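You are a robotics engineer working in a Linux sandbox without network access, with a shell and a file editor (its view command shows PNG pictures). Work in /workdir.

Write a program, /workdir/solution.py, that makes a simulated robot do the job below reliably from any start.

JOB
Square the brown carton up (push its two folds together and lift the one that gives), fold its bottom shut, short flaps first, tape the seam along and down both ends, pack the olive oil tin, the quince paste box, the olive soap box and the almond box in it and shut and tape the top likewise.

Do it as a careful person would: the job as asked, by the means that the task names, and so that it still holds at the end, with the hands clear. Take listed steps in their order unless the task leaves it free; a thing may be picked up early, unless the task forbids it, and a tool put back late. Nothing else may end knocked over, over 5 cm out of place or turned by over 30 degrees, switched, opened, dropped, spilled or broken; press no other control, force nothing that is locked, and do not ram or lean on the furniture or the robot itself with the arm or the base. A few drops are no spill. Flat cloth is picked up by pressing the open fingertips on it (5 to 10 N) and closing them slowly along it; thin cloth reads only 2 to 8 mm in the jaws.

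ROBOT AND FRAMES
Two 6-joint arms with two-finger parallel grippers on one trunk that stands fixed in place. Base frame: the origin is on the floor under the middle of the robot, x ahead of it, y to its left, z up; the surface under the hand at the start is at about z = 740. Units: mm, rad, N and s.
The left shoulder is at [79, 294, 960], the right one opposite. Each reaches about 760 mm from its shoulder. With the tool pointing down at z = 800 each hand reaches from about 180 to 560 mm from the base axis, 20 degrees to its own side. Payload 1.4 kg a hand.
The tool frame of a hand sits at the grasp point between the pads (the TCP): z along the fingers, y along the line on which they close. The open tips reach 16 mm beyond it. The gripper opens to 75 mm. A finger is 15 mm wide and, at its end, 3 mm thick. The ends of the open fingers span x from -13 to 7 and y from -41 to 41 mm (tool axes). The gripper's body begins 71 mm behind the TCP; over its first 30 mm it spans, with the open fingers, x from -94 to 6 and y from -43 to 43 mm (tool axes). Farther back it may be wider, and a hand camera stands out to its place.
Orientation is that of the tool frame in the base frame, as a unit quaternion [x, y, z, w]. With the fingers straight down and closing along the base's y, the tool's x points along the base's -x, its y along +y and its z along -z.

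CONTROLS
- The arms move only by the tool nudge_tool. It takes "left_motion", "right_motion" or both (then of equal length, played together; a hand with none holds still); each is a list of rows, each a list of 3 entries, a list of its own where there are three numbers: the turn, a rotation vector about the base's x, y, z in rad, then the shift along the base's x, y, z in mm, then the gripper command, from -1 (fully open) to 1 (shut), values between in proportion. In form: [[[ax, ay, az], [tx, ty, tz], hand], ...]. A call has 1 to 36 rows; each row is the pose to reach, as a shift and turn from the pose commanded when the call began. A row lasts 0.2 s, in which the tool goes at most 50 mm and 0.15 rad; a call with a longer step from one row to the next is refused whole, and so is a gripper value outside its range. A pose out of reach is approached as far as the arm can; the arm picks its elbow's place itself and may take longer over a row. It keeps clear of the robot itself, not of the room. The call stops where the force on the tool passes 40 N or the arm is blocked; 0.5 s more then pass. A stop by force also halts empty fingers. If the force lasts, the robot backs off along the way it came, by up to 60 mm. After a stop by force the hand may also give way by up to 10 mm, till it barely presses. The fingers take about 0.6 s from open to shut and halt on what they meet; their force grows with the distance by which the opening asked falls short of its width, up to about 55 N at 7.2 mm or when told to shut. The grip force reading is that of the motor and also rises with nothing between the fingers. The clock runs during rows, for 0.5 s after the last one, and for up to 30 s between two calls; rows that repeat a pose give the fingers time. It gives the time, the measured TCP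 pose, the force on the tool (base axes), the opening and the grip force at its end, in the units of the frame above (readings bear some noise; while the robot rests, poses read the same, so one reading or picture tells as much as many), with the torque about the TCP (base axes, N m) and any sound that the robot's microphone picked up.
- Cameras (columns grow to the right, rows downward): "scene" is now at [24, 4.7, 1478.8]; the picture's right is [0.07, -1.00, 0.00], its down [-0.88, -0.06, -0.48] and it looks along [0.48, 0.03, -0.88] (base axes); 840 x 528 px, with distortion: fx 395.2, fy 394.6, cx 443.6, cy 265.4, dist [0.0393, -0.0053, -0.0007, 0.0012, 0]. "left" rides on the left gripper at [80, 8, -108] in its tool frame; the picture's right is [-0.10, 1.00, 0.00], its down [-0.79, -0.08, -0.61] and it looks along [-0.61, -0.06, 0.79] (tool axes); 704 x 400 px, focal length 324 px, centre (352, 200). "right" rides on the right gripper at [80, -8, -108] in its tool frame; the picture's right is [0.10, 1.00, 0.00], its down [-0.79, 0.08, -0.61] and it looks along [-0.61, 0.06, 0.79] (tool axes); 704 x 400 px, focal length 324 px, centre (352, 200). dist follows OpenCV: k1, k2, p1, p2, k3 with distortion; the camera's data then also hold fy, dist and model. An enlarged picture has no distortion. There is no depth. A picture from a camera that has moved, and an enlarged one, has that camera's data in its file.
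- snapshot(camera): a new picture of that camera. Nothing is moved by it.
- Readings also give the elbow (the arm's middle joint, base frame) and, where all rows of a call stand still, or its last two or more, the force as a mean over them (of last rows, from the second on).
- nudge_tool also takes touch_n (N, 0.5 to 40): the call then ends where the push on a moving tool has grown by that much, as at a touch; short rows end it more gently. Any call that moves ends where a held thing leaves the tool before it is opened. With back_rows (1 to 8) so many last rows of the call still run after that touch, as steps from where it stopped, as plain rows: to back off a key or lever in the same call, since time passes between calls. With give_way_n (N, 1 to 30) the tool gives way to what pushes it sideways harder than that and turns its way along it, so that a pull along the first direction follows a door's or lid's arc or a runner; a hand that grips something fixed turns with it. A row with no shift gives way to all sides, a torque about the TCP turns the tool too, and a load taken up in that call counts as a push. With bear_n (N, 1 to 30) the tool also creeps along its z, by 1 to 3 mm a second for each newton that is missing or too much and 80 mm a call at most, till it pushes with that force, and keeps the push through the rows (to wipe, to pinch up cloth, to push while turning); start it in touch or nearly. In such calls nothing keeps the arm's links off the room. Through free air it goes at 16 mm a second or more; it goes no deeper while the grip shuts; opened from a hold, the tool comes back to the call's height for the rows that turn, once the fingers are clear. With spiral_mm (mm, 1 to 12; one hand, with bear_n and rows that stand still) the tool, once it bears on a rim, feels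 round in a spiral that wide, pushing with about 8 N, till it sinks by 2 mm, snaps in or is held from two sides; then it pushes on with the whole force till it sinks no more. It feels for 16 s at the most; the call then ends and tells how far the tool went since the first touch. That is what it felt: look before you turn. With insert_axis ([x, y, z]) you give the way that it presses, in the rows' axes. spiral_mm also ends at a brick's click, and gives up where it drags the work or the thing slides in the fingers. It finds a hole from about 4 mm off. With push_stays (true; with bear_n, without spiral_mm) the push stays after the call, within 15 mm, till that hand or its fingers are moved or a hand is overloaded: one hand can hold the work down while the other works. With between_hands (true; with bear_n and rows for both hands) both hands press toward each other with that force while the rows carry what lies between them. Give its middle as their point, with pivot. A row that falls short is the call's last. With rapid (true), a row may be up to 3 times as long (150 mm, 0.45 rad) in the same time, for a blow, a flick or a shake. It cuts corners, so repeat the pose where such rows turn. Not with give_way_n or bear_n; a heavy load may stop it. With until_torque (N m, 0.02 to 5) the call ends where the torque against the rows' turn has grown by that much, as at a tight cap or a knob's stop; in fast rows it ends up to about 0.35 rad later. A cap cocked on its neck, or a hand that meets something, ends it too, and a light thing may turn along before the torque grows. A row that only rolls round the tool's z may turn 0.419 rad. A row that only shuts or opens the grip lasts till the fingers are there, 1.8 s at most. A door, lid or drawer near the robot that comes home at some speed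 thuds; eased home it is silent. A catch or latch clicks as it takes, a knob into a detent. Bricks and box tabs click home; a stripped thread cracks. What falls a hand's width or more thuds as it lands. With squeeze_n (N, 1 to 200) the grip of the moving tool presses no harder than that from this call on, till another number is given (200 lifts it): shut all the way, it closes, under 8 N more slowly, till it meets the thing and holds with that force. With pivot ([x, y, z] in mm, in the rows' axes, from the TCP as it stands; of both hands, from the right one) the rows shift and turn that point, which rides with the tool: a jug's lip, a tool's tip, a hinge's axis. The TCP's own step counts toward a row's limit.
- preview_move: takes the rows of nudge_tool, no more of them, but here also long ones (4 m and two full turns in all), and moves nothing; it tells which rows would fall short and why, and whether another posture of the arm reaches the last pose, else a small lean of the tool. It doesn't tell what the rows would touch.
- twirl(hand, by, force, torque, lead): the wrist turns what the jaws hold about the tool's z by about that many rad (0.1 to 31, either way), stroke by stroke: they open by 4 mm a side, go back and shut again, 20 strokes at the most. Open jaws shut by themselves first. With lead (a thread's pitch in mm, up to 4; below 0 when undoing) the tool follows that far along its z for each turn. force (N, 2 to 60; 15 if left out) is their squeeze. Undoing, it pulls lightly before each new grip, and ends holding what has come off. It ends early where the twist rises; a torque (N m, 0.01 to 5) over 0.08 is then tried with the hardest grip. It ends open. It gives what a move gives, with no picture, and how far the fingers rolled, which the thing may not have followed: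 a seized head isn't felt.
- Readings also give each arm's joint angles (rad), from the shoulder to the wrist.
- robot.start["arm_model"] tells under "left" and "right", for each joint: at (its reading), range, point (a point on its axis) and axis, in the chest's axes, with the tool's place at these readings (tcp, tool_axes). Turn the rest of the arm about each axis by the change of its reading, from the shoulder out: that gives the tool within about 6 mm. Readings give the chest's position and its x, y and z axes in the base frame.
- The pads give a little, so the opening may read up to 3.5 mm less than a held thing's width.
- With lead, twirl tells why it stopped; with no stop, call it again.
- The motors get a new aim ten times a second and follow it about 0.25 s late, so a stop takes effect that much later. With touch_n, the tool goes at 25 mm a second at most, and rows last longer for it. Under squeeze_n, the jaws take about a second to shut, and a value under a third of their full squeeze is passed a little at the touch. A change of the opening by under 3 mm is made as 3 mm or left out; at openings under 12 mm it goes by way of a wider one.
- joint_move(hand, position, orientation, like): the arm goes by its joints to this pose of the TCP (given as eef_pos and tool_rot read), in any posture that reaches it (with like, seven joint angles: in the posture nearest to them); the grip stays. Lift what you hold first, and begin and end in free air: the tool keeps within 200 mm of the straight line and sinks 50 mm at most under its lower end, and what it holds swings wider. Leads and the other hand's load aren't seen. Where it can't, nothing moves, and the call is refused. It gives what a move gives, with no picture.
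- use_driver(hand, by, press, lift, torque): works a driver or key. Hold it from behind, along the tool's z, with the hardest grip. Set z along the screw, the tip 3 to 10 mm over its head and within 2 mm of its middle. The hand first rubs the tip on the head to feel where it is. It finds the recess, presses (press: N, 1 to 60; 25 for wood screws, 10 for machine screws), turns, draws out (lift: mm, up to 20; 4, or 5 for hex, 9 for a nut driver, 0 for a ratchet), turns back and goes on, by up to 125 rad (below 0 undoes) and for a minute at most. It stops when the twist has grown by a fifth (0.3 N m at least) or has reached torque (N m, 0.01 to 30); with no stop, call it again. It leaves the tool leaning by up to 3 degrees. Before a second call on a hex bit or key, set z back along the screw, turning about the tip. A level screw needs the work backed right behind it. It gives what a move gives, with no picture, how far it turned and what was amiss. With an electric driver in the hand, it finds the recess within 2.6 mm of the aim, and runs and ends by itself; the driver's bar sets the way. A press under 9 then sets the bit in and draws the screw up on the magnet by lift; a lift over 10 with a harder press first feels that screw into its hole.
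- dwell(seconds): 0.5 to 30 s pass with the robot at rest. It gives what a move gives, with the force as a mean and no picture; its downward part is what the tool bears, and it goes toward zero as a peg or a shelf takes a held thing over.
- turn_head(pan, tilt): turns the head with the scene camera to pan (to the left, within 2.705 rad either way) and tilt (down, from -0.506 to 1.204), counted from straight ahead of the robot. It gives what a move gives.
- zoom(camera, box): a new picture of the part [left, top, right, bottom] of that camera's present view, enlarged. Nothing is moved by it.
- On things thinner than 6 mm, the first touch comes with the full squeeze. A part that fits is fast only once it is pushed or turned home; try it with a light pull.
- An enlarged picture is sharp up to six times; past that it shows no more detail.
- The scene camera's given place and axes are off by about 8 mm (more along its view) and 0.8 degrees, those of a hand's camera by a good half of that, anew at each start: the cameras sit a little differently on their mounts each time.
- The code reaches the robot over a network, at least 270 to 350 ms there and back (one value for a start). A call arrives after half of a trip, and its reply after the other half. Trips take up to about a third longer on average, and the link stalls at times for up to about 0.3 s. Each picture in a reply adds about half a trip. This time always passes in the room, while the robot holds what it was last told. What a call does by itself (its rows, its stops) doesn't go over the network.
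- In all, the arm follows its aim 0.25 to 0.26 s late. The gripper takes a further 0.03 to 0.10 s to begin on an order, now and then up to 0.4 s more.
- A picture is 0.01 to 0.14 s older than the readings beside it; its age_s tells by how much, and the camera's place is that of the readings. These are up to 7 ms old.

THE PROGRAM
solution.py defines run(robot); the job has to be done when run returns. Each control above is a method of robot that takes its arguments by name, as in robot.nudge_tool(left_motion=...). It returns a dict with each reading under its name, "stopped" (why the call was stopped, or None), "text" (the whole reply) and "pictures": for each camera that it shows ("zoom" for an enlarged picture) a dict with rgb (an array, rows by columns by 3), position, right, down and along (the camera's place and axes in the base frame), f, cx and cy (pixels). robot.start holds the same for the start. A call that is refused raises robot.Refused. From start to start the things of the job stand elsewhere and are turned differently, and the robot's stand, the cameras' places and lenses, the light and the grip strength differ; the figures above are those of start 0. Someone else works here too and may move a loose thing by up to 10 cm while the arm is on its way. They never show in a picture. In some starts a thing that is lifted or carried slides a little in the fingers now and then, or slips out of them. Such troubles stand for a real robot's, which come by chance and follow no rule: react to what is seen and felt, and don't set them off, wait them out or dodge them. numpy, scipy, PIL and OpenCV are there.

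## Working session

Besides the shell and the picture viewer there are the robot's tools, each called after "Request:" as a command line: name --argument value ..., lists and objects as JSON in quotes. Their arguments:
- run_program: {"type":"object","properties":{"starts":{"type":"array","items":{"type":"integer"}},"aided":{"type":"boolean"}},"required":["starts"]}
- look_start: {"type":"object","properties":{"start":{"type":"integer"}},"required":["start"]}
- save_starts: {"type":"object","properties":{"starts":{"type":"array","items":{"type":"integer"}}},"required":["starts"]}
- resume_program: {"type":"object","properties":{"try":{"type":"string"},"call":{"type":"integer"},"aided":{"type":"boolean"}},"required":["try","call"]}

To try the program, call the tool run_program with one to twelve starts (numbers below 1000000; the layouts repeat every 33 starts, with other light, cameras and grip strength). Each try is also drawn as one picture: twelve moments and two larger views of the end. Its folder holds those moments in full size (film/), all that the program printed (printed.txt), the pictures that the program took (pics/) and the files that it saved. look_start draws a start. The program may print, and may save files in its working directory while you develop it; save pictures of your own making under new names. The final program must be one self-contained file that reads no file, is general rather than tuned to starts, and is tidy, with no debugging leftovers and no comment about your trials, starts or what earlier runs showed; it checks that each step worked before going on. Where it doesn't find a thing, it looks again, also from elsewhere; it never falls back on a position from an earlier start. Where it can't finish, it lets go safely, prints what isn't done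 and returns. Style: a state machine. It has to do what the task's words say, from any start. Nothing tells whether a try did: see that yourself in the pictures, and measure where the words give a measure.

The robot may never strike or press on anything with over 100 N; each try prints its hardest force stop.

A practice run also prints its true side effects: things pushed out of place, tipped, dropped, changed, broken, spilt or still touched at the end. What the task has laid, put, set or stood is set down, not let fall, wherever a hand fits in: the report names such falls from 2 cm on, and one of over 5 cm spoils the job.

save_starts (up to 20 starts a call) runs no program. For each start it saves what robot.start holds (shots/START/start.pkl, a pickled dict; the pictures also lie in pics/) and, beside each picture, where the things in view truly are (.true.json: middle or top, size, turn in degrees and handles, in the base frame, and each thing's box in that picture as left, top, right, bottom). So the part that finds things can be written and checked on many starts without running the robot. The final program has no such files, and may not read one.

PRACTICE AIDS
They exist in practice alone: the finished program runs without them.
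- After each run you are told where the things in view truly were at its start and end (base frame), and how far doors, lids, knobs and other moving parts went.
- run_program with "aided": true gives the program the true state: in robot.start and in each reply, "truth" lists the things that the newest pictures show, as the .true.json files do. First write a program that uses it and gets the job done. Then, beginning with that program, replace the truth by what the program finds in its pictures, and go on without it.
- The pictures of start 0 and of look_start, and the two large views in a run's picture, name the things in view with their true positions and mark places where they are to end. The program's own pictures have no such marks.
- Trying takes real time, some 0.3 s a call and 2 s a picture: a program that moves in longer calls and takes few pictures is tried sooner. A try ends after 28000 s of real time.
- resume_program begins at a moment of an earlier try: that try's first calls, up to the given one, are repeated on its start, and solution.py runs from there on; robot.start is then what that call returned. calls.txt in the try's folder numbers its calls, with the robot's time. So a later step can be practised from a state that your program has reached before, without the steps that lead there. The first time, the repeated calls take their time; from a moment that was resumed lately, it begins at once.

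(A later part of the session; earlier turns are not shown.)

```bash
cd /workdir; ./lg 48 | cut -c1-170; ./pm 9 3 520; tail -3 $(ls -d runs/* | tail -1)/calls.txt
```

```text
/workdir/runs/029_start24
restored ../023_start24/mark_110.6.pkl
[447.  -45.5 866. ] -0.03490658503988659
    ready c[370.0, -43.0, 866.0] y-92.0 t90 rbf=-0 lbf=-1 rw=90 lw=90 bbf=1 fbf=0 rtf=0 bw=90 ltf=0 ftf=1
    shorts c[372.0, -4.0, 866.0] y-63.0 t90 rbf=4 rw=37 lbf=3 bbf=-1 bw=143 lw=37 fbf=-1 rtf=0 btf=0 ltf=0
shorts t122 l p[500.5  38.8 933. ] e[ 4.7 -3.4 26.9] a[-2.6 -1.2 -0.8] F[-0.2  1.6  4.9] w74.9
shorts t122 r p[ 421.9 -120.4  921.8] e[ 8.   2.1 17.4] a[ 2.1 -1.3  0.1] F[-0.6 -1.4  3.1] w0.0
    pinch c[340.0, -28.0, 866.0] y-43.0 t90 rbf=2 lw=38 bw=142 bbf=-1 fbf=-1 ltf=0 lbf=2 btf=0 ftf=0
pinch t126 l p[442.1  56.3 867.7] e[3.2 2.  0.6] a[-0.2  0.8 -0.4] F[ 2.8 -0.6 -0.9] w19.5
pinch t126 r p[ 422.1 -120.6  921.4] e[ 8.2  1.9 17. ] a[ 2.  -1.3  0. ] F[-0.6 -1.3  2.7] w0.0
    hop c[361.0, -40.0, 871.0] y2.0 t94 bw=156 btf=2 bbf=0 fbf=1 rw=24 rbf=1 rtf=-0 lw=24 ftf=0 lbf=0
hop t131 l p[441.8  56.2 867.6] e[2.9 1.9 0.5] a[-0.2  0.8 -0.4] F[ 3.7  0.6 -0.2] w19.5
hop t131 r p[448.7 -68.8 903.6] e[13.3  2.4 18.4] a[ 2.3 -2.6 -0.6] F[ 0.8 -0.1  1.6] w0.0
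    out c[419.0, -58.0, 894.0] y12.0 t106 fbf=1 ftf=0 bbf=1 lw=50 lbf=0 ltf=0 bw=130 rw=50 rbf=0 rtf=-0
    45 c[487.0, -36.0, 891.0] y25.0 t105 lbf=1 fbf=1 lw=44 ftf=0 ltf=0 bbf=1 bw=136 rbf=0 rw=44 btf=1
45 t140 l p[434.7  21.4 980.2] e[-5.9 -1.   3. ] a[-0.3  1.4 -0.8] F[-2.9  0.9 -0.1] w74.6
45 t140 r p[445.8 -69.6 901.7] e[10.4  1.6 16.5] a[ 1.9 -2.  -0.5] F[-1.5 -0.7  0.1] w0.0
    90 c[504.0, -32.0, 897.0] y26.0 t108 lbf=0 lw=51 fbf=1 ltf=0 ftf=0 bbf=1 bw=129 rbf=0 rw=51 btf=3
90 t143 l p[437.2  20.6 944.9] e[14.  -5.2 29.1] a[-2.1 -4.2 -0.2] F[-0.2  0.7  6.5] w74.6
90 t143 r p[445.  -69.6 901.3] e[ 9.6  1.6 16.1] a[ 1.7 -1.9 -0.5] F[-1.  -0.5  1.2] w0.0
    level c[510.0, -36.0, 898.0] y17.0 t111 lbf=4 lw=52 fbf=-1 ltf=0 ftf=0 bbf=1 bw=128 btf=8 rbf=0 rw=52
level t146 l p[439.2  33.5 924.4] e[14.2 -7.7 50.6] a[-4.9 -4.8  0.1] F[-5.   3.  12.5] w74.6
level t146 r p[445.  -69.9 901. ] e[ 9.6  1.3 15.8] a[ 1.7 -1.9 -0.5] F[-0.6 -0.2  1.4] w0.0
    held c[510.0, -36.0, 898.0] y17.0 t111 lbf=4 lw=53 fbf=-1 ltf=0 bbf=1 bw=127 ftf=0 btf=8 rbf=0 rw=53
held t150 l p[439.2  33.7 924.3] e[14.2 -7.5 50.5] a[-4.8 -4.7 -0. ] F[-4.3  3.5 12.7] w74.6
held t150 r p[ 468.2 -167.8 1000.5] e[ 3.9  1.4 -2.3] a[ 0.4  0.6 -0.5] F[ 0.2 -0.1 -2.2] w0.0
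MARK shut t 149.6
64 146.2 s snapshot
65 149.6 s nudge_tool
66 149.9 s snapshot
```

View /workdir/m.png

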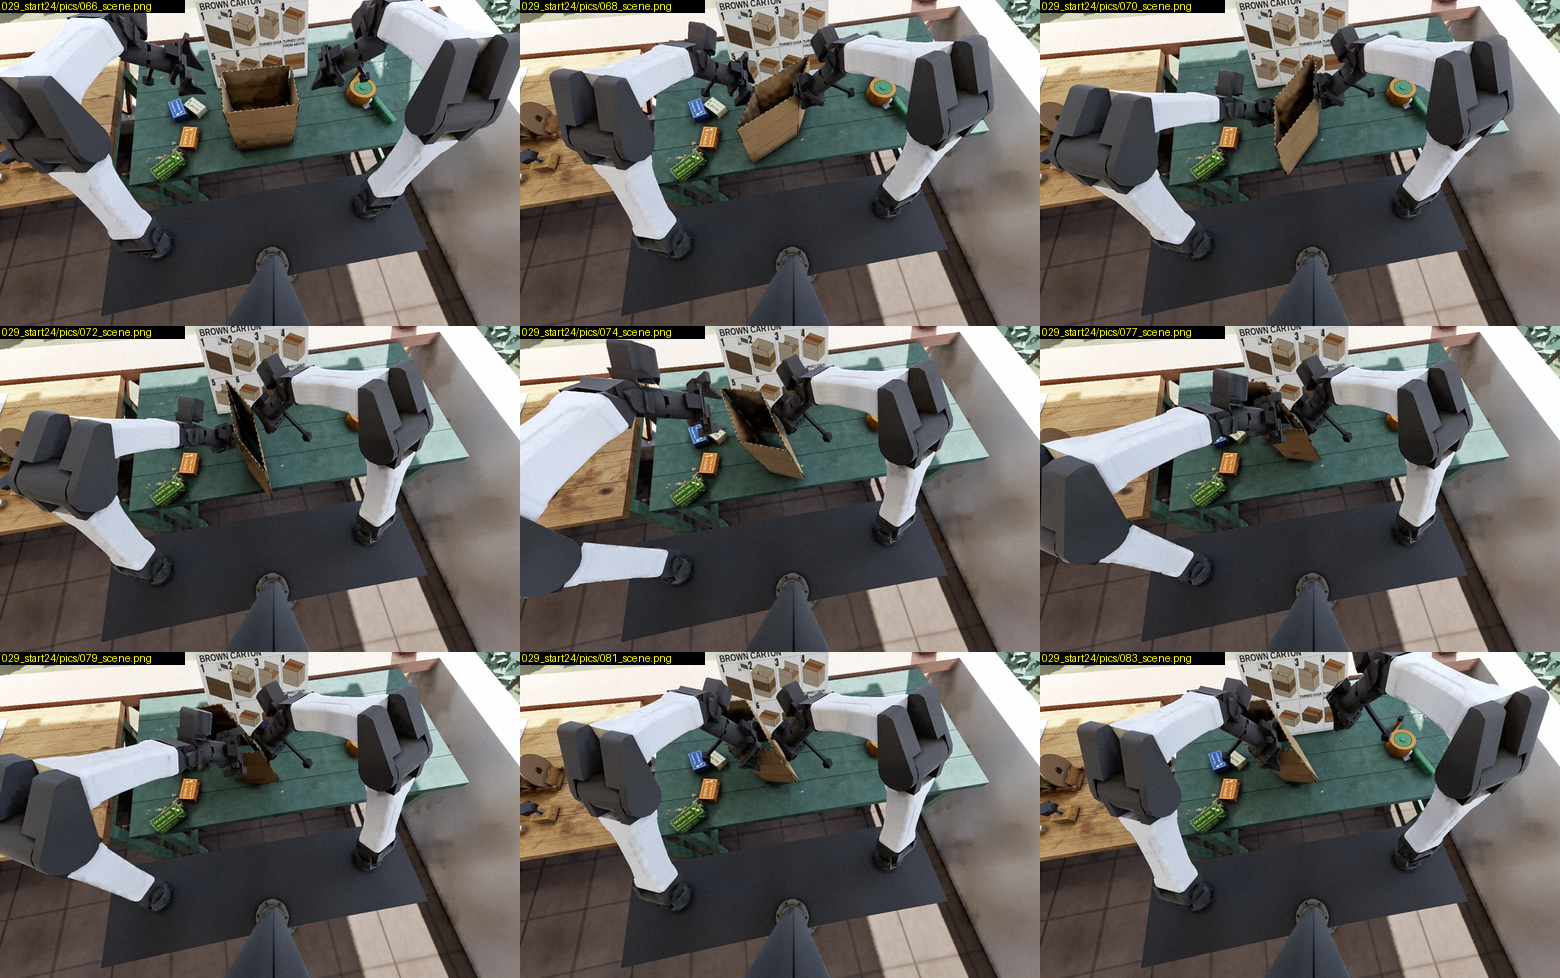

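```bash
cd /workdir; ls; ls dev runs; cat mk.sh; cat dev/head.py; cat dev/lib.py
```

```text
__pycache__
dev
lg
m.png
mk.sh
montage.py
pics
pm
runs
shots
solution.py
start0
dev:
camerr.py
dry.py
e1.py
e2.py
head.py
kin.py
lib.py
reach1.py
vis.py
x.py

runs:
004_start15
005_start15
006_start15
007_start14
008_start14
009_start14
010_start14
011_start14
012_start14
013_start14
014_start14
015_start14
016_start14
017_start14
018_start14
019_start15
020_start14
021_start14
022_start24
023_start24
024_start24
025_start24
026_start24
027_start24
028_start24
029_start24
#!/bin/bash
# usage: mk.sh parts...   builds solution.py for experiments
cd /workdir
( sed '/^if __name__/,$d' dev/kin.py; for f in "$@"; do cat dev/$f.py; done ) > solution.py
python3 -m py_compile solution.py
import json, os, time
def proj(p,X):
    d=np.array(X,float)-np.array(p['position'])
    z=d@np.array(p['along'])
    return p['cx']+p['f']*(d@np.array(p['right']))/z, p['cy']+p['f']*(d@np.array(p['down']))/z
def zoomat(robot,cam,p,X,w):
    u,v=proj(p,X)
    H,W=p['rgb'].shape[:2]
    h=w*H/W
    u=min(max(u,w/2),W-w/2); v=min(max(v,h/2),H-h/2)
    return robot.zoom(camera=cam,box=[int(u-w/2),int(v-h/2),int(u+w/2),int(v+h/2)])
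def quat(R): return [float(v) for v in Ro.from_matrix(R).as_quat()]
def jm(robot,hand,p,R):
    print('jm',hand,p,ik(hand,p,R))
    return robot.joint_move(hand=hand,position=[float(v) for v in p],orientation=quat(R))
def camrot(hand):
    s=SIDE[hand]
    a=np.array([-0.61,-0.06*s,0.79]);a/=np.linalg.norm(a)
    r=np.array([-0.10*s,1.0,0.0]);r-=a*(r@a);r/=np.linalg.norm(r)
    return np.array([r,np.cross(a,r),a]).T, np.array([80,8*s,-108.])
def viewpose(hand,eye,target,zmin=830):
    """tool pose with the camera at eye looking at target (target in upper part of the picture)"""
    C,t=camrot(hand)
    eye=np.array(eye,float);a=np.array(target,float)-eye;a/=np.linalg.norm(a)
    best=None
    for roll in np.arange(0,6.28,0.1):
      for off in [0.15,0.3]:
        F=frame(a,x=[0.3,0.2,0.9])@Rz(roll)@Rx(-off)
        R=F@C.T;p=eye-R@t
        q,m=ik(hand,p,R)
        if q is None: continue
        pts=[p+R@v for v in ([0,41,16],[0,-41,16],[-94,43,-71],[-94,-43,-71],[100,0,-110],[-80,0,-200])]
        if min(v[2] for v in pts)<zmin: continue
        if best is None or m>best[0]: best=(m,p,R)
    return best
import builtins
def print(*a):
    with open('log.txt','a') as f: builtins.print(*a,file=f)
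np.set_printoptions(suppress=True,precision=1,linewidth=170)
TABLE=740.0
OPEN,SHUT=-1.0,1.0
def A(*v): return np.array(v,float)
def unit(v): v=np.asarray(v,float); return v/np.linalg.norm(v)
def rot(axis,a): return Ro.from_rotvec(unit(axis)*a).as_matrix()
def rvec(R): return Ro.from_matrix(R).as_rotvec()
def opening(mm): return float(np.clip(1-2*mm/75.0,-1,1))
class Bot:
    def __init__(s,robot):
        s.robot=robot; s.r=robot.start; s.p={}; s.R={}; s.g={}
        for h in SIDE:
            s.sync(h); s.g[h]=opening(s.r[h+'_grip_width'])
            if s.r[h+'_grip_force']>5: s.g[h]=SHUT
    def pos(s,h): return A(*s.r[h+'_eef_pos'])
    def ori(s,h): return Ro.from_quat(s.r[h+'_tool_rot']).as_matrix()
    def force(s,h): return A(*s.r.get(h+'_mean force',s.r[h+'_contact_force']))
    def width(s,h): return s.r[h+'_grip_width']
    def joints(s,h): return np.delete(s.r[h+'_joint angles'],2)
    def sync(s,h): s.p[h]=s.pos(h); s.R[h]=s.ori(h)
    def jump(s,h,p,R):
        s.r=s.robot.joint_move(hand=h,position=[float(v) for v in p],orientation=quat(R))
        s.p[h]=A(*p); s.R[h]=R
        if s.r['stopped']: s.sync(h); print('jump stopped',s.r['stopped'])
    def move(s,speed=150,turn=0.6,hold=0,**kw):
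        """left=/right= lists of (p,R,grip) waypoints"""
        paths={h:kw.pop(h) for h in SIDE if h in kw}
        paths={h:([w] if isinstance(w,tuple) else w) for h,w in paths.items()}
        cur={h:(s.p[h],s.R[h],s.g[h]) for h in paths}; rows={h:[] for h in paths}
        for k in range(max(len(w) for w in paths.values())):
            nxt={};n=1
            for h,w in paths.items():
                t=tuple(w[min(k,len(w)-1)])+(None,None)
                nxt[h]=tuple(cur[h][i] if t[i] is None else t[i] for i in range(3))
                n=max(n,np.linalg.norm(nxt[h][0]-cur[h][0])/min(speed*0.2,49),np.linalg.norm(rvec(nxt[h][1]@cur[h][1].T))/min(turn*0.2,0.147))
            n=int(np.ceil(n-1e-6))
            for h in paths:
                v=rvec(nxt[h][1]@cur[h][1].T)
                for i in range(1,n+1):
                    rows[h].append((cur[h][0]+(nxt[h][0]-cur[h][0])*i/n,Ro.from_rotvec(v*i/n).as_matrix()@cur[h][1],nxt[h][2]))
            cur=nxt
        for h in rows: rows[h]+=[rows[h][-1]]*hold
        for h in rows:
            m=min(ik(h,w[0],w[1])[1] for w in rows[h])
            if m<0.02: print('!! reach',h,round(m,2),rows[h][-1][0])
        n=len(next(iter(rows.values())))
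        for i in range(0,n,36):
            args={h+'_motion':[[rvec(R@s.R[h].T).tolist(),(p-s.p[h]).tolist(),float(g)] for p,R,g in w[i:i+36]] for h,w in rows.items()}
            s.r=s.robot.nudge_tool(**args,**kw)
            for h,w in rows.items(): s.p[h],s.R[h],s.g[h]=w[i:i+36][-1]
            extra=[l for l in s.r['text'].split('\n') if not l.startswith(('stops so','t:','left_','right_','chest','head pan','left joints','right joints'))]
            if extra: print('  >>',[e[:60] if 'reach' not in e else e for e in extra])
            if 'out of reach' in s.r['text']: raise SystemExit('reach')
            if s.r['stopped']:
                for h in rows: s.sync(h)
                return s.r['stopped']
    def show(s,tag,*hs):
        for h in hs or SIDE:
            print(f"{tag} t{s.r['t']:.0f} {h[0]} p{s.pos(h)} e{s.pos(h)-s.p[h]} a{np.degrees(rvec(s.ori(h)@s.R[h].T))} F{s.force(h)} w{s.width(h)}")
    def snap(s,cam='scene'):
        r=s.robot.snapshot(camera=cam); s.last_t=r.get('t',s.r['t']); s.truth={t['name']:t for t in r.get('truth',[])} if isinstance(r.get('truth'),list) else {t['name']:t for t in r.get('truth',{}).get('things',[])}
        return r['pictures'][cam]
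    def carton(s,tag=''):
        o=[]
        for n,t in s.truth.items():
            if n=='brown carton': o.insert(0,f"c{t['centre']} y{t['yaw']} t{t['tilt']}")
            elif 'now' in t: o.append(''.join(w[0] for w in n.split()[2:])+f"={t['now']:.0f}")
        print('   ',tag,' '.join(o))
def tip(p,R,d=16): return np.asarray(p,float)-R[:,2]*d
def jac(hand,q):
    p,R,_=fk(hand,q); J=np.zeros((6,6))
    for i in range(6):
        d=np.zeros(6); d[i]=1e-5
        p2,R2,_=fk(hand,q+d); J[:3,i]=(p2-p)/1e-2; J[3:,i]=rvec(R2@R.T)/1e-5
    return J
def lagrec(b):
    with open('lag.jsonl','a') as f:
        for h in SIDE:
            q=ik(h,b.p[h],b.R[h])[0]
            if q is not None: f.write(json.dumps([h,q.tolist(),b.joints(h).tolist(),b.force(h).tolist(),b.r[h+'_torque']])+'\n')
STIFF=np.array([80,80,80,10,10,10.])
def press(hand,p,R,F,at=None):
    """commanded pose that makes the tool at (p,R) push with F at the point `at` (default: the fingertips)"""
    q,m=ik(hand,p,R)
    assert q is not None,(hand,p,R)
    arm=(R[:,2]*14 if at is None else np.asarray(at)-p)/1000
    F=np.asarray(F,float)
    return fk(hand,q+jac(hand,q).T@np.r_[F,np.cross(arm,F)]/STIFF)[:2]
import pickle, glob
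class Counted:
    """dev only: counts calls and stores the commanded pose so that a resumed try knows it"""
    def __init__(s,robot): s._r=robot; s.start=robot.start; s.Refused=robot.Refused
    def __getattr__(s,n): return getattr(s._r,n)
def mark(b,tag):
    print('MARK',tag,'t',b.last_t)
    pickle.dump((b.p,b.R,b.g,getattr(b,'mem',{})),open(f'mark_{b.last_t:.1f}.pkl','wb'))
def restore(b):
    fs=sorted(glob.glob(f"../*/mark_{b.r['t']:.1f}.pkl"))
    if fs: b.p,b.R,b.g,b.mem=pickle.load(open(fs[-1],'rb')); print('restored',fs[-1])
    else: b.mem={}
```

```bash
cd /workdir; cat dev/x.py; cat dev/e2.py; cat dev/kin.py
```

```text
Z=A(0,0,1);X=A(1,0,0);Y=A(0,1,0)
def T(b,n): return b.truth['brown carton'+(' '+n if n else '')]
def clampR(hand,pitch,beta=1.0,Yw=np.eye(3)):
    n=A(0,-SIDE[hand],0); d=A(np.cos(pitch),0,-np.sin(pitch))
    return Yw@frame(n*np.sin(beta)+d*np.cos(beta),x=n)
def jpath(b,hand,p,R,g=None,n=8):
    q0=ik(hand,b.p[hand],b.R[hand])[0]; q1,m=ik(hand,p,R)
    if m<0.02: print('!! jpath',hand,m)
    return [fk(hand,q0+(q1-q0)*t)[:2]+(g,) for t in np.linspace(0,1,n+1)[1:]]
def square(b,overs=(142,)):
    tl,tr,F=0.7,0.0,24
    b.snap(); c=A(*T(b,'')['centre']); a=np.radians(T(b,'')['yaw']); u=A(np.cos(a),np.sin(a),0)
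    Yw=Rz(a+np.pi/2)
    RL=Yw@Rx(-tl)@DOWN; RR=Yw@Rx(tr)@DOWN
    pl=c-u*125; pr=c+u*275; pl[2]=pr[2]=770
    b.move(left=[(tip(pl,RL)+Z*50,RL,SHUT),(tip(pl,RL),)],right=[(tip(pr,RR)+Z*50,RR,SHUT),(tip(pr,RR),)],hold=1)
    for h in SIDE:
        b.move(**{h:(b.p[h]-[0,0,45],)},speed=20,touch_n=5); b.show('touch',h)
    L0,R0=b.p['left']+u*14,b.p['right']-u*14
    b.move(left=press('left',L0,RL,u*3+[0,0,-3]),right=press('right',R0,RR,-u*3+[0,0,-1]),speed=40,hold=1)
    b.move(left=press('left',L0,RL,u*F+[0,0,-3]),right=press('right',R0,RR,-u*F),speed=60,hold=1); b.show('push')
    b.move(right=press('right',R0+[0,0,35],RR,-u*F+[0,0,2]),speed=30,hold=1); b.show('lift')
    b.snap(); b.carton()
    c=A(*T(b,'')['centre']); H=c+u*110+[0,0,2]
    def at(deg,k=1,off=0):
        th=np.radians(deg); R=Yw@Rx(-np.interp(deg,[60,120],[0,0.5]))@Ry(-np.interp(deg,[30,100],[0,0.55]))@DOWN
        e=u*np.cos(th)+Z*np.sin(th); t=-u*np.sin(th)+Z*np.cos(th)
        p=H+e*152+R[:,2]*np.interp(deg,[20,90],[10,16])-R[:,1]*(8+off)
        F=-e*np.interp(deg,[20,50,90,115,140],[10,5,3,5,3])+t*np.interp(deg,[90,115],[1.5,2.5])
        return press('right',tip(p,R),R,F*k)
    RL2=Yw@Rx(-1.1)@DOWN; Lt=L0+RL[:,2]*16
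    b.move(left=press('left',L0,RL,u*10+[0,0,-3]),right=at(22),speed=60)
    b.move(left=press('left',L0,RL,u*5+[0,0,-3]),right=[at(d) for d in (30,40,50)],speed=60)
    b.move(left=press('left',tip(Lt,RL2),RL2,u*2+[0,0,-3]),right=[at(d) for d in (60,70,80,90)],speed=80)
    b.move(right=[at(d) for d in (100,110,122)],speed=80)
    b.move(left=[(b.p['left']-u*20+Z*15,),(b.p['left']-u*170+Z*80,)])
    b.move(right=[at(d) for d in np.linspace(122,overs[0],5)],speed=60,hold=2); b.snap(); b.carton('over'); b.show('over','right')
    b.move(right=[at(d,0) for d in np.linspace(overs[0],70,7)[1:]]+[at(70,0,30)],speed=80,hold=2); b.snap(); b.carton('free')
def turn(b,c,yaw,z1,F=6):
    """c: middle of the walls; lifts and turns near side up; z1: height of middle afterwards"""
    Yw=Rz(yaw); p0,p1=np.radians(25),np.radians(115)
    def pose(h,pitch,cc,gap,F):
        R=clampR(h,pitch,1.0,Yw); n=Yw@A(0,-SIDE[h],0)
        return press(h,tip(cc-n*(113+gap),R,17),R,n*F)+(OPEN,)
    b.move(**{h:jpath(b,h,*pose(h,p0,c+Z*60,50,0)) for h in SIDE})
    b.move(**{h:pose(h,p0,c,15,0) for h in SIDE},hold=1); b.show('beside'); b.snap(); b.carton()
    b.move(**{h:pose(h,p0,c,0,F) for h in SIDE},speed=40,hold=1); b.show('clamp'); b.snap(); b.carton()
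    up=A(c[0],c[1],TABLE+165)
    b.move(**{h:[pose(h,p0,up,0,F)]+[pose(h,p,up,0,F) for p in np.linspace(p0,p1,7)[1:4]] for h in SIDE},speed=80,turn=0.4); b.snap(); b.carton('mid')
    b.move(**{h:[pose(h,p,up,0,F) for p in np.linspace(p0,p1,7)[4:]] for h in SIDE},speed=80,turn=0.4,hold=1); b.show('turned'); b.snap(); b.carton('turned')
    dn=A(c[0],c[1],z1)
    b.move(**{h:pose(h,p1,dn,0,F) for h in SIDE},speed=40,hold=1); b.show('down'); b.snap(); b.carton('down')
    b.move(**{h:[pose(h,p1,dn,0,0),pose(h,p1,dn,40,0)] for h in SIDE},speed=60,hold=1); b.snap(); b.carton('free')
def Rp(p): return Ry(-(np.pi/2-np.radians(p)))@DOWN
def stand(b,c,yaw,cf,sq=8):
    """c: middle of the lying sleeve; cf: middle (x,y) of the standing one"""
    Yw=Rz(yaw); c=A(c[0],c[1],TABLE)
    def near(h,back,up): 
        R=Yw@Rp(20); return tip(c+Yw@A(-92-back,111.5*SIDE[h],64+up),R),R
    b.move(**{h:jpath(b,h,*near(h,42,110),opening(45)) for h in SIDE})
    b.move(**{h:[near(h,40,10),near(h,0,0)] for h in SIDE},speed=100,hold=1); b.show('at')
    b.move(**{h:(None,None,SHUT) for h in SIDE},hold=3,squeeze_n=sq); b.show('shut'); b.snap(); b.carton('shut')
    P0=c+Yw@A(120,0,0); P1=A(cf[0]-77,cf[1],TABLE)
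    def pose(h,rho,pitch,lift=0):
        t=min(rho/55,1); W=Rz(yaw*(1-t)); R=W@Rp(pitch)
        g=P0+(P1-P0)*t+W@Ry(np.radians(rho))@A(-215,111.5*SIDE[h],68)+Z*lift
        return tip(g,R),R
    b.move(**{h:[pose(h,r,20+r,np.interp(r,[0,10,45,55],[5,15,15,-2])) for r in np.linspace(0,55,8)] for h in SIDE},speed=100,turn=0.4,hold=1); b.show('55'); b.snap(); b.carton('55')
    for h in SIDE:
        b.move(**{h:[(None,None,opening(20))]*3+[pose(h,55,38,-2),(None,None,SHUT)]},hold=4); b.show('regrip',h)
    b.snap(); b.carton('regripped')
    b.move(**{h:[pose(h,r,r-17,-2) for r in np.linspace(55,90,5)] for h in SIDE},speed=80,hold=1); b.show('90'); b.snap(); b.carton('90')
    b.move(**{h:(None,None,opening(45)) for h in SIDE},hold=3,squeeze_n=200)
    b.move(**{h:(b.p[h]+[-15,0,50],Rp(65)) for h in SIDE},speed=80,hold=1); b.snap(); b.carton('free')
def finger(h,t,least=0.0,margin=0.2):
    """the most upright tool that reaches t with its tips"""
    d=A(t[0]-60,t[1]-300*SIDE[h],0); d=unit(d)
    for tilt in np.arange(least,1.2,0.05):
        R=rot(np.cross(d,Z),tilt)@Rz(np.arctan2(d[1],d[0]))@DOWN
        if ik(h,tip(t,R),R)[1]>margin: break
    return tip(t,R),R
def drag(b,c,yaw,c1,yaw1,F=5):
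    def pts(t):
        m=c+(c1-c)*t; a=yaw+(yaw1-yaw)*t; u=A(np.cos(a),np.sin(a),0)
        return {'left':m-u*60,'right':m+u*180}
    def pose(h,t,z,F):
        q=pts(t)[h]; p,R=finger(h,A(q[0],q[1],z),0.3); return press(h,p,R,-Z*F)+(SHUT,)
    b.move(**{h:jpath(b,h,*pose(h,0,830,0)) for h in SIDE})
    b.move(**{h:pose(h,0,750,F) for h in SIDE},speed=80,hold=1); b.show('on')
    b.move(**{h:[pose(h,t,750,F) for t in np.linspace(0,1,6)[1:]] for h in SIDE},speed=80,hold=1); b.show('dragged')
    b.move(**{h:pose(h,1,850,0) for h in SIDE},speed=100); b.snap(); b.carton('dragged')
def park(b,name,to):
    t=b.truth[name]; c=A(*t['centre']); a=(t['yaw']+90)%180-90; R=Rz(np.radians(a))@DOWN
    b.move(left=[(c+Z*100,R,OPEN),(c+Z*10,)],hold=1)
    b.move(left=(None,None,SHUT),hold=4,squeeze_n=20)
    d=A(to[0],to[1],c[2])
    b.move(left=[(c+Z*65,),(d+Z*65,),(d+Z*8,)],hold=1)
    b.move(left=(None,None,OPEN),hold=3,squeeze_n=200); b.move(left=(b.p['left']+Z*100,))
def mid(b):
    """middle of the standing carton and its yaw from the truth"""
    f,k=A(*T(b,'')['centre']),A(*T(b,'back wall')['centre'])
    return (f+k)/2,np.radians(T(b,'')['yaw']+90)
def sideR(h,beta,lean=0.0):
    """tool pointing inward and down, camera outward, fingers closing along x"""
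    return Ry(-lean)@frame(A(0,-SIDE[h]*np.sin(beta),-np.cos(beta)),x=Y*SIDE[h])
def shut(b,c,yaw,zh,ys=45):
    """zh: height of the long flaps' hinges"""
    Yw=Rz(yaw); O=A(c[0],c[1],zh)
    def put(h,p,R,F=(0,0,0),w=0,which=0):
        """the near (-1) or far (1) fingertip, or their middle, at p (carton axes)"""
        R=Yw@R; p=O+Yw@np.asarray(p,float); s=np.sign(R[:,1]@Yw@X)
        t=p-R[:,1]*s*which*(w/2+1.5)
        return press(h,tip(t,R),R,Yw@np.asarray(F,float),p)+(opening(w),)
    def arc(hinge,n,deg,r,off=0):
        a=np.radians(deg); out=Z*np.sin(a)-n*np.cos(a)
        return hinge+(Z*np.cos(a)+n*np.sin(a))*r+out*(4+off),out
    def short(h,deg,F=0,off=0):
        n=-Y*SIDE[h]
        p,out=arc(-n*112-Z*3.5+X*(17 if h=='left' else -18),n,deg,np.interp(deg,[45,95],[58,46 if h=='left' else 55]),off)
        if h=='left': return put(h,p,sideR(h,0.92,0.25),-out*F,75,-1)
        return put(h,p,sideR(h,np.interp(deg,[0,90],[0.9,0.7]),0.15),-out*F)
    b.move(**{h:[(b.p[h]+[0,SIDE[h]*60,10],)] for h in SIDE})
    b.move(**{h:jpath(b,h,*short(h,0,0,45)) for h in SIDE},hold=1); b.snap(); b.carton('ready')
    b.move(**{h:[short(h,d,np.interp(d,[0,40],[2,4])) for d in np.linspace(0,98,8)] for h in SIDE},speed=80,hold=5); b.snap(); b.carton('shorts'); b.show('shorts')
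    N=A(17,66,-6)
    b.move(left=[put('left',N,sideR('left',0.92,l),-Z*F,w,-1) for l,w,F in zip(np.interp(range(12),[0,5],[0.25,0.6]),np.interp(range(12),[0,3,11],[75,72,20]),np.linspace(3,8,12))],speed=60,hold=2); b.snap(); b.carton('pinch'); b.show('pinch')
    RR=Rz(0.9)@Rp(50); Q=A(28,ys-40,4)
    b.move(right=[put('right',A(-15,-60,35),sideR('right',0.7,0.15)),put('right',Q+[0,-15,35],RR),put('right',Q,RR,-Z*9)],speed=100,hold=1); b.snap(); b.carton('hop'); b.show('hop')
    b.move(left=[put('left',A(-12,68,-5),sideR('left',0.92,0.35),(0,0,0),50,-1),put('left',A(-20,80,40),sideR('left',0.92,0.3),(0,0,0),75,-1),put('left',A(-50,150,95),sideR('left',0.85,0.6),(0,0,0),75,-1)],speed=120); b.snap(); b.carton('out')
    def near(deg,F=0,off=0,lean=0.6,dy=0):
        p,out=arc(A(-77,ys+dy,0),X,deg,np.interp(deg,[30,90],[56,41]),off)
        return put('left',p,sideR('left',0.85,lean),-out*F,75,-1)
    b.move(left=[put('left',A(-105,130,95),sideR('left',0.85,0.6),(0,0,0),75,-1),near(0,0,25)],speed=120)
    b.move(left=[near(d,np.interp(d,[0,40],[2,4])) for d in np.linspace(0,45,4)],speed=80,hold=1); b.snap(); b.carton('45'); b.show('45')
    b.move(left=[near(d,5) for d in np.linspace(45,90,4)],speed=80,hold=1); b.snap(); b.carton('90'); b.show('90')
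    hold=put('left',A(0,ys,4),sideR('left',0.85),-Z*12,75)
    b.move(left=[near(90,6,0,l) for l in (0.4,0.2,0.05)]+[hold],speed=80,hold=1); b.snap(); b.carton('level'); b.show('level')
    b.move(right=[put('right',Q+Z*15,RR),put('right',Q+[0,-120,70],RR)],speed=100,hold=1); b.snap(); b.carton('held'); b.show('held')
def run(robot):
    b=Bot(robot); restore(b); b.snap()
    c,yaw=mid(b); print(c,yaw)
    shut(b,c,yaw,916.5); mark(b,'shut')
import numpy as np
from scipy.spatial.transform import Rotation as Ro
SIDE={'left':1.0,'right':-1.0}
LO=np.array([-2.583,-1.536,0.035,-1.536,0.035,-2.059]); HI=np.array([3.019,2.059,3.054,1.536,3.107,2.059])
L1=264.0; L2=np.hypot(245,60); BEND=np.arctan2(60,245); L3=74.0
def Rz(a): c,s=np.cos(a),np.sin(a); return np.array([[c,-s,0],[s,c,0],[0,0,1.]])
def Ry(a): c,s=np.cos(a),np.sin(a); return np.array([[c,0,s],[0,1.,0],[-s,0,c]])
def Rx(a): c,s=np.cos(a),np.sin(a); return np.array([[1.,0,0],[0,c,-s],[0,s,c]])
def fk(hand,q):
    """q: six joints. returns tcp,R,points (shoulder, elbow, wrist pitch, wrist centre)"""
    sg=-SIDE[hand]
    A=Rz(sg*q[0]); S=np.array([60,300*SIDE[hand],960.])+A@[20,0,0]
    E=S+A@Ry(q[1])@[0,0,L1]
    W4=E+A@Ry(q[1]+q[2]-BEND)@[0,0,L2]
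    B=A@Ry(q[1]+q[2]+q[3])
    W=W4+B@[0,0,L3]
    R=B@Rx(sg*(q[4]-np.pi/2))@Rz(sg*q[5])
    return W+R@[44,0,166.3],R,[S,E,W4,W]
def ik(hand,p,R):
    """returns q, margin (rad; <0 out of range)"""
    sg=-SIDE[hand]
    W=np.asarray(p,float)-R@[44,0,166.3]
    d=W-[60,300*SIDE[hand],960.]
    psi=np.arctan2(d[1],d[0])
    M=Rz(-psi)@R
    z=M[:,2]
    phi=np.arctan2(z[0],z[2])
    if phi<-1.0: phi+=2*np.pi
    yaw=-np.arcsin(np.clip(z[1],-1,1))
    N=Rx(-yaw)@Ry(-phi)@M
    roll=np.arctan2(N[1,0],N[0,0])
    r=np.hypot(d[0],d[1])-20-L3*np.sin(phi); h=d[2]-L3*np.cos(phi)
    D=np.hypot(r,h)
    c=(D*D-L1*L1-L2*L2)/(2*L1*L2)
    if c>1: return None,-(D-L1-L2)/100-0.01
    g=np.arccos(max(c,-1))
    q2=np.arctan2(r,h)-np.arctan2(L2*np.sin(g),L1+L2*np.cos(g))
    q3=g+BEND
    q=np.array([sg*psi,q2,q3,phi-q2-q3,sg*yaw+np.pi/2,sg*roll])
    return q,min(np.min(q-LO),np.min(HI-q),g)
def frame(z,y=None,x=None):
    z=np.array(z,float);z/=np.linalg.norm(z)
    if y is not None:
        y=np.array(y,float);y=y-z*(y@z);y/=np.linalg.norm(y);x=np.cross(y,z)
    else:
        x=np.array(x,float);x=x-z*(x@z);x/=np.linalg.norm(x);y=np.cross(z,x)
    return np.array([x,y,z]).T
DOWN=frame([0,0,-1],[0,1,0])
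if __name__=='__main__':
    import pickle
    np.set_printoptions(suppress=True,precision=3,linewidth=150)
    for i in [0,1,15]:
        s=pickle.load(open(f'shots/{i}/start.pkl','rb'))
        for h in ['left','right']:
            m=s['arm_model'][h]
            q=np.delete(m['at'],2)
            p,R,_=fk(h,q)
            print(p-np.array(m['tcp'])-[0,0,960],np.abs(R.T-m['tool_axes']).max(),ik(h,p,R)[0]-q)
            # random check against product of exponentials
            q=LO+(HI-LO)*np.random.rand(6)
            Rr=np.eye(3);t=np.zeros(3)
            for pp,a,q0,qi in zip(m['point'],m['axis'],m['at'],np.insert(q,2,0)):
                Ri=Ro.from_rotvec(np.array(a)*(qi-q0)).as_matrix(); t=Rr@(pp-Ri@pp)+t;Rr=Rr@Ri
            p,R,_=fk(h,q)
            print('  ',p-(Rr@m['tcp']+t)-[0,0,960],np.abs(R-Rr@np.array(m['tool_axes']).T).max())
    print(ik('right',[150,-100,1050],DOWN))
```

View /workdir/start0/pics/000_scene.png

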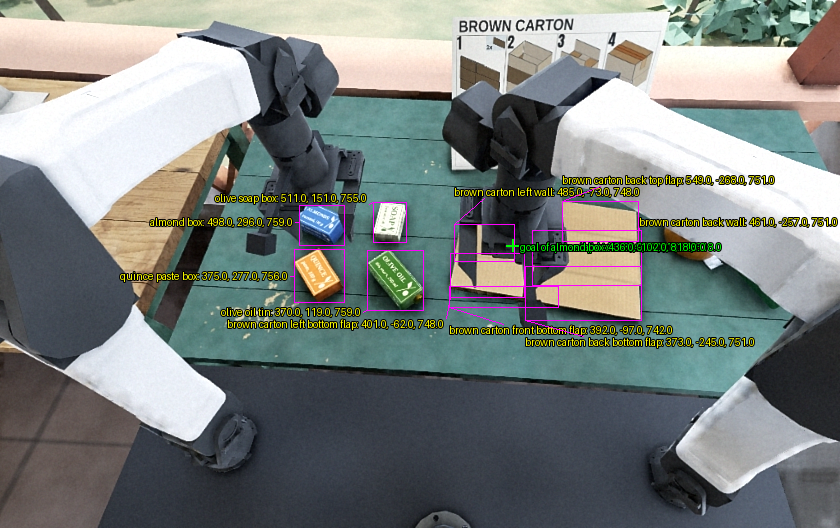

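```bash
cd /workdir; cat runs/027_start24/log.txt; sed -n '/^def shorts/,$p' runs/027_start24/solution.py; ls runs/027_start24 runs/027_start24/pics; cat pm; cat lg; cat dev/vis.py
```

```text
restored ../023_start24/mark_110.6.pkl
[447.  -45.5 866. ] -0.03490658503988659
    over c[371.0, -42.0, 866.0] y-92.0 t90 lbf=147 rbf=138 lw=90 rw=90 ltf=0 bw=90 rtf=0 fbf=0 bbf=1 ftf=1
over t124 l p[445.4  34.6 891.2] e[  4.9 -20.2  19.6] a[-4.8 -1.5 -1.7] F[-0.1 -2.8  2.9] w0.0
over t124 r p[ 445.4 -121.8  897.3] e[12.3 20.9 23.2] a[ 5.4 -2.8  1.4] F[0.6 3.  2.9] w0.0
    free c[371.0, -42.0, 866.0] y-92.0 t90 lbf=88 rbf=82 fbf=0 bbf=1 lw=90 rw=90 bw=90 ltf=0 rtf=0 ftf=1
MARK shorts t 133.0
    ready c[371.0, -42.0, 866.0] y-92.0 t90 bbf=1 fbf=0 lbf=88 bw=90 rbf=82 lw=90 rw=90 btf=1 ltf=0 ftf=1
    45 c[372.0, -40.0, 866.0] y-105.0 t90 bbf=37 lbf=88 fbf=8 bw=88 rbf=83 lw=92 rw=92 btf=2 ltf=0 ftf=-2
45 t140 l p[419.1  34.8 989.1] e[-19.5 -10.8  12.3] a[-2.6  3.8 -3.4] F[-7.5  3.   4.1] w74.9
45 t140 r p[501.4 -33.5 974.4] e[51.9 -7.1 37.6] a[  2.2 -11.4  -3.4] F[ 8.1 -1.6  3.4] w0.0
    90 c[378.0, -42.0, 866.0] y-105.0 t90 bbf=47 lbf=88 fbf=2 bw=88 lw=92 rbf=85 rw=92 ltf=0 btf=7 ftf=-7
90 t144 l p[421.1  34.3 954.4] e[  3.3 -14.3  44.3] a[-5.5 -2.5 -2.6] F[-5.6  5.5 14.2] w74.9
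90 t144 r p[503.5 -32.9 961.6] e[61.7  4.3 68. ] a[  5.3 -15.5  -3. ] F[ 5.7 -2.   7.7] w0.0
    level c[368.0, -38.0, 866.0] y-106.0 t90 bbf=46 lbf=132 lw=92 bw=88 fbf=4 rbf=85 ltf=0 ftf=1 rw=92 btf=-1
level t147 l p[423.9  37.6 912.1] e[ -1.4 -24.9  39.4] a[-6.8 -2.9 -4.2] F[-6.6  0.1  8.2] w74.9
level t147 r p[498.5 -29.9 958.8] e[56.7  7.3 65.2] a[  5.3 -14.6  -2.4] F[ 3.9 -0.8  7.1] w0.0
    held c[370.0, -37.0, 866.0] y-106.0 t90 lbf=131 bbf=29 lw=91 rbf=82 fbf=4 bw=89 ltf=0 rw=91 ftf=-0 btf=0
held t150 l p[425.3  37.  912.3] e[ -0.  -25.5  39.6] a[-7.2 -3.1 -4.1] F[-5.3 -1.   7.8] w74.9
held t150 r p[ 476.3 -115.6  997.1] e[11.9  5.   5.4] a[ 1.2 -1.8 -0.2] F[ 2.2  0.5 -1. ] w0.0
MARK longs t 150.4
def shorts(b,c,yaw,zh,over=138):
    Yw=Rz(yaw)
    def pose(h,deg,F=0,off=0,r=58):
        n=Yw@A(0,-SIDE[h],0); a=np.radians(deg); t=np.interp(deg,[0,45,90,135],[0.9,0.75,0.55,0.45]); f=np.interp(deg,[0,90],[0.25,0.1])
        R=frame(n*np.sin(t)-Z*np.cos(t)+Yw@X*f,x=-n); out=Z*np.sin(a)-n*np.cos(a)
        p=A(c[0],c[1],zh)-n*112+(Z*np.cos(a)+n*np.sin(a))*r+out*(4+off)
        return press(h,tip(p,R),R,-out*F)+(SHUT,)
    b.move(**{h:[(b.p[h]+[0,SIDE[h]*50,10],)] for h in SIDE})
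    b.move(**{h:jpath(b,h,*pose(h,0,0,30)) for h in SIDE},hold=1)
    b.move(**{h:[pose(h,d,np.interp(d,[0,40],[2,4])) for d in np.linspace(0,45,4)] for h in SIDE},speed=80)
    b.move(**{h:[pose(h,d,4) for d in np.linspace(45,90,4)] for h in SIDE},speed=80)
    b.move(**{h:[pose(h,d,4) for d in np.linspace(90,over,4)] for h in SIDE},speed=80,hold=2); b.robot.dwell(seconds=5); b.snap(); b.carton('over'); b.show('over')
    b.move(**{h:[pose(h,d) for d in np.linspace(over,90,4)]+[pose(h,90,0,90,20)] for h in SIDE},speed=100,hold=1); b.snap(); b.carton('free')
def holdR(Yw,lean,beta=0.85):
    return Yw@Ry(-lean)@frame(A(0,-np.sin(beta),-np.cos(beta)),x=Y)
def longs(b,c,yaw,zh,ys=50):
    Yw=Rz(yaw); O=A(c[0],c[1],zh)
    def pose(h,deg,F=0,off=0,lean=0.7):
        n=Yw@X*SIDE[h]; a=np.radians(deg); out=Z*np.sin(a)-n*np.cos(a)
        r=np.interp(deg,[30,90],[55,42]) if h=='left' else 55
        p=O+Yw@Y*(ys+15*SIDE[h])-n*77+(Z*np.cos(a)+n*np.sin(a))*r+out*(4+off)
        if h=='left':
            R=holdR(Yw,lean); s=np.sign(R[:,1]@n); t=p+R[:,1]*s*39
            return press(h,tip(t,R),R,-out*F,p)+(OPEN,)
        R=Yw@Rz(1.0)@Rp(42)
        return press(h,tip(p,R),R,-out*F)+(SHUT,)
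    def high(h):
        p,R,g=pose(h,0,0,25); return p+Z*50+Yw@A(0,SIDE[h]*30,0),R,g
    b.move(**{h:jpath(b,h,*high(h)) for h in SIDE})
    b.move(**{h:pose(h,0,0,25) for h in SIDE},hold=1); b.snap(); b.carton('ready')
    b.move(**{h:[pose(h,d,np.interp(d,[0,40],[2,5])) for d in np.linspace(0,45,4)] for h in SIDE},speed=80,hold=1); b.snap(); b.carton('45'); b.show('45')
    b.move(**{h:[pose(h,d,6) for d in np.linspace(45,90,4)] for h in SIDE},speed=80,hold=2); b.snap(); b.carton('90'); b.show('90')
    R=holdR(Yw,0); hold=press('left',tip(O+Yw@Y*(ys+15)+Z*4,R),R,-Z*13)
    b.move(left=[pose('left',90,6,0,l) for l in (0.5,0.3,0.1)]+[hold],speed=80,hold=1); b.snap(); b.carton('level'); b.show('level')
    b.move(right=[pose('right',90,0,15),(pose('right',90,0,60)[0]-Y*100,)],speed=100,hold=1); b.snap(); b.carton('held'); b.show('held')
def run(robot):
    b=Bot(robot); restore(b); b.snap()
    c,yaw=mid(b); print(c,yaw)
    shorts(b,c,yaw,913); mark(b,'shorts')
    c,yaw=mid(b)
    longs(b,c,yaw,917); mark(b,'longs')
runs/027_start24:
calls.txt
film
film.png
log.txt
mark_133.0.pkl
mark_150.4.pkl
pics
printed.txt
solution.py

runs/027_start24/pics:
064_scene.json
064_scene.png
073_scene.json
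073_scene.png
075_scene.json
075_scene.png
078_scene.json
078_scene.png
080_scene.json
080_scene.png
082_scene.json
082_scene.png
084_scene.json
084_scene.png
086_scene.json
086_scene.png
#!/bin/bash
# pm n cols width [pattern]: montage of last n pictures of last run
d=$(ls -d /workdir/runs/* | tail -1); python3 /workdir/montage.py /workdir/m.png ${2:-3} ${3:-520} $(ls $d/pics/*.png | grep -v 000_ | grep "${4:-png}" | tail -${1:-9})
#!/bin/bash
d=$(ls -d /workdir/runs/* | tail -1); echo $d; cat $d/log.txt | cut -c1-220 | tail -${1:-60}
import numpy as np, cv2, json, pickle
from PIL import Image
def load(path):
    p=json.load(open(path.replace('.png','.json'))); p['rgb']=np.array(Image.open(path).convert('RGB')); return p
def project(p,X):
    d=np.asarray(X,float)-np.array(p['position'])
    z=d@np.array(p['along']); x=d@np.array(p['right'])/z; y=d@np.array(p['down'])/z
    if p.get('dist'):
        k1,k2,p1,p2,k3=p['dist']; r=x*x+y*y; s=1+k1*r+k2*r*r+k3*r**3
        x,y=x*s+2*p1*x*y+p2*(r+2*x*x), y*s+p1*(r+2*y*y)+2*p2*x*y
        x=np.where(r>4,1e3,x)
    x=np.where(z>0,x,1e3)
    return np.stack([p['cx']+p['f']*x,p['cy']+p.get('fy',p['f'])*y],-1)
def ray(p,uv):
    uv=np.asarray(uv,float).reshape(-1,1,2)
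    K=np.array([[p['f'],0,p['cx']],[0,p.get('fy',p['f']),p['cy']],[0,0,1]])
    n=cv2.undistortPoints(uv,K,np.array(p.get('dist') or [0,0,0,0,0],float)).reshape(-1,2)
    return n[:,:1]*p['right']+n[:,1:]*p['down']+np.array(p['along'])
def onplane(p,uv,z):
    d=ray(p,uv); o=np.array(p['position']); return o+d*((z-o[2])/d[:,2:])
def topview(p,z=740,x0=100,x1=950,y0=-800,y1=550,res=2.0):
    xs=np.arange(x1,x0,-res); ys=np.arange(y1,y0,-res)
    X=np.stack(list(np.meshgrid(xs,ys,indexing='ij'))+[np.full((len(xs),len(ys)),z)],-1)
    uv=project(p,X).astype(np.float32)
    return cv2.remap(p['rgb'],uv[...,0],uv[...,1],cv2.INTER_LINEAR)
```

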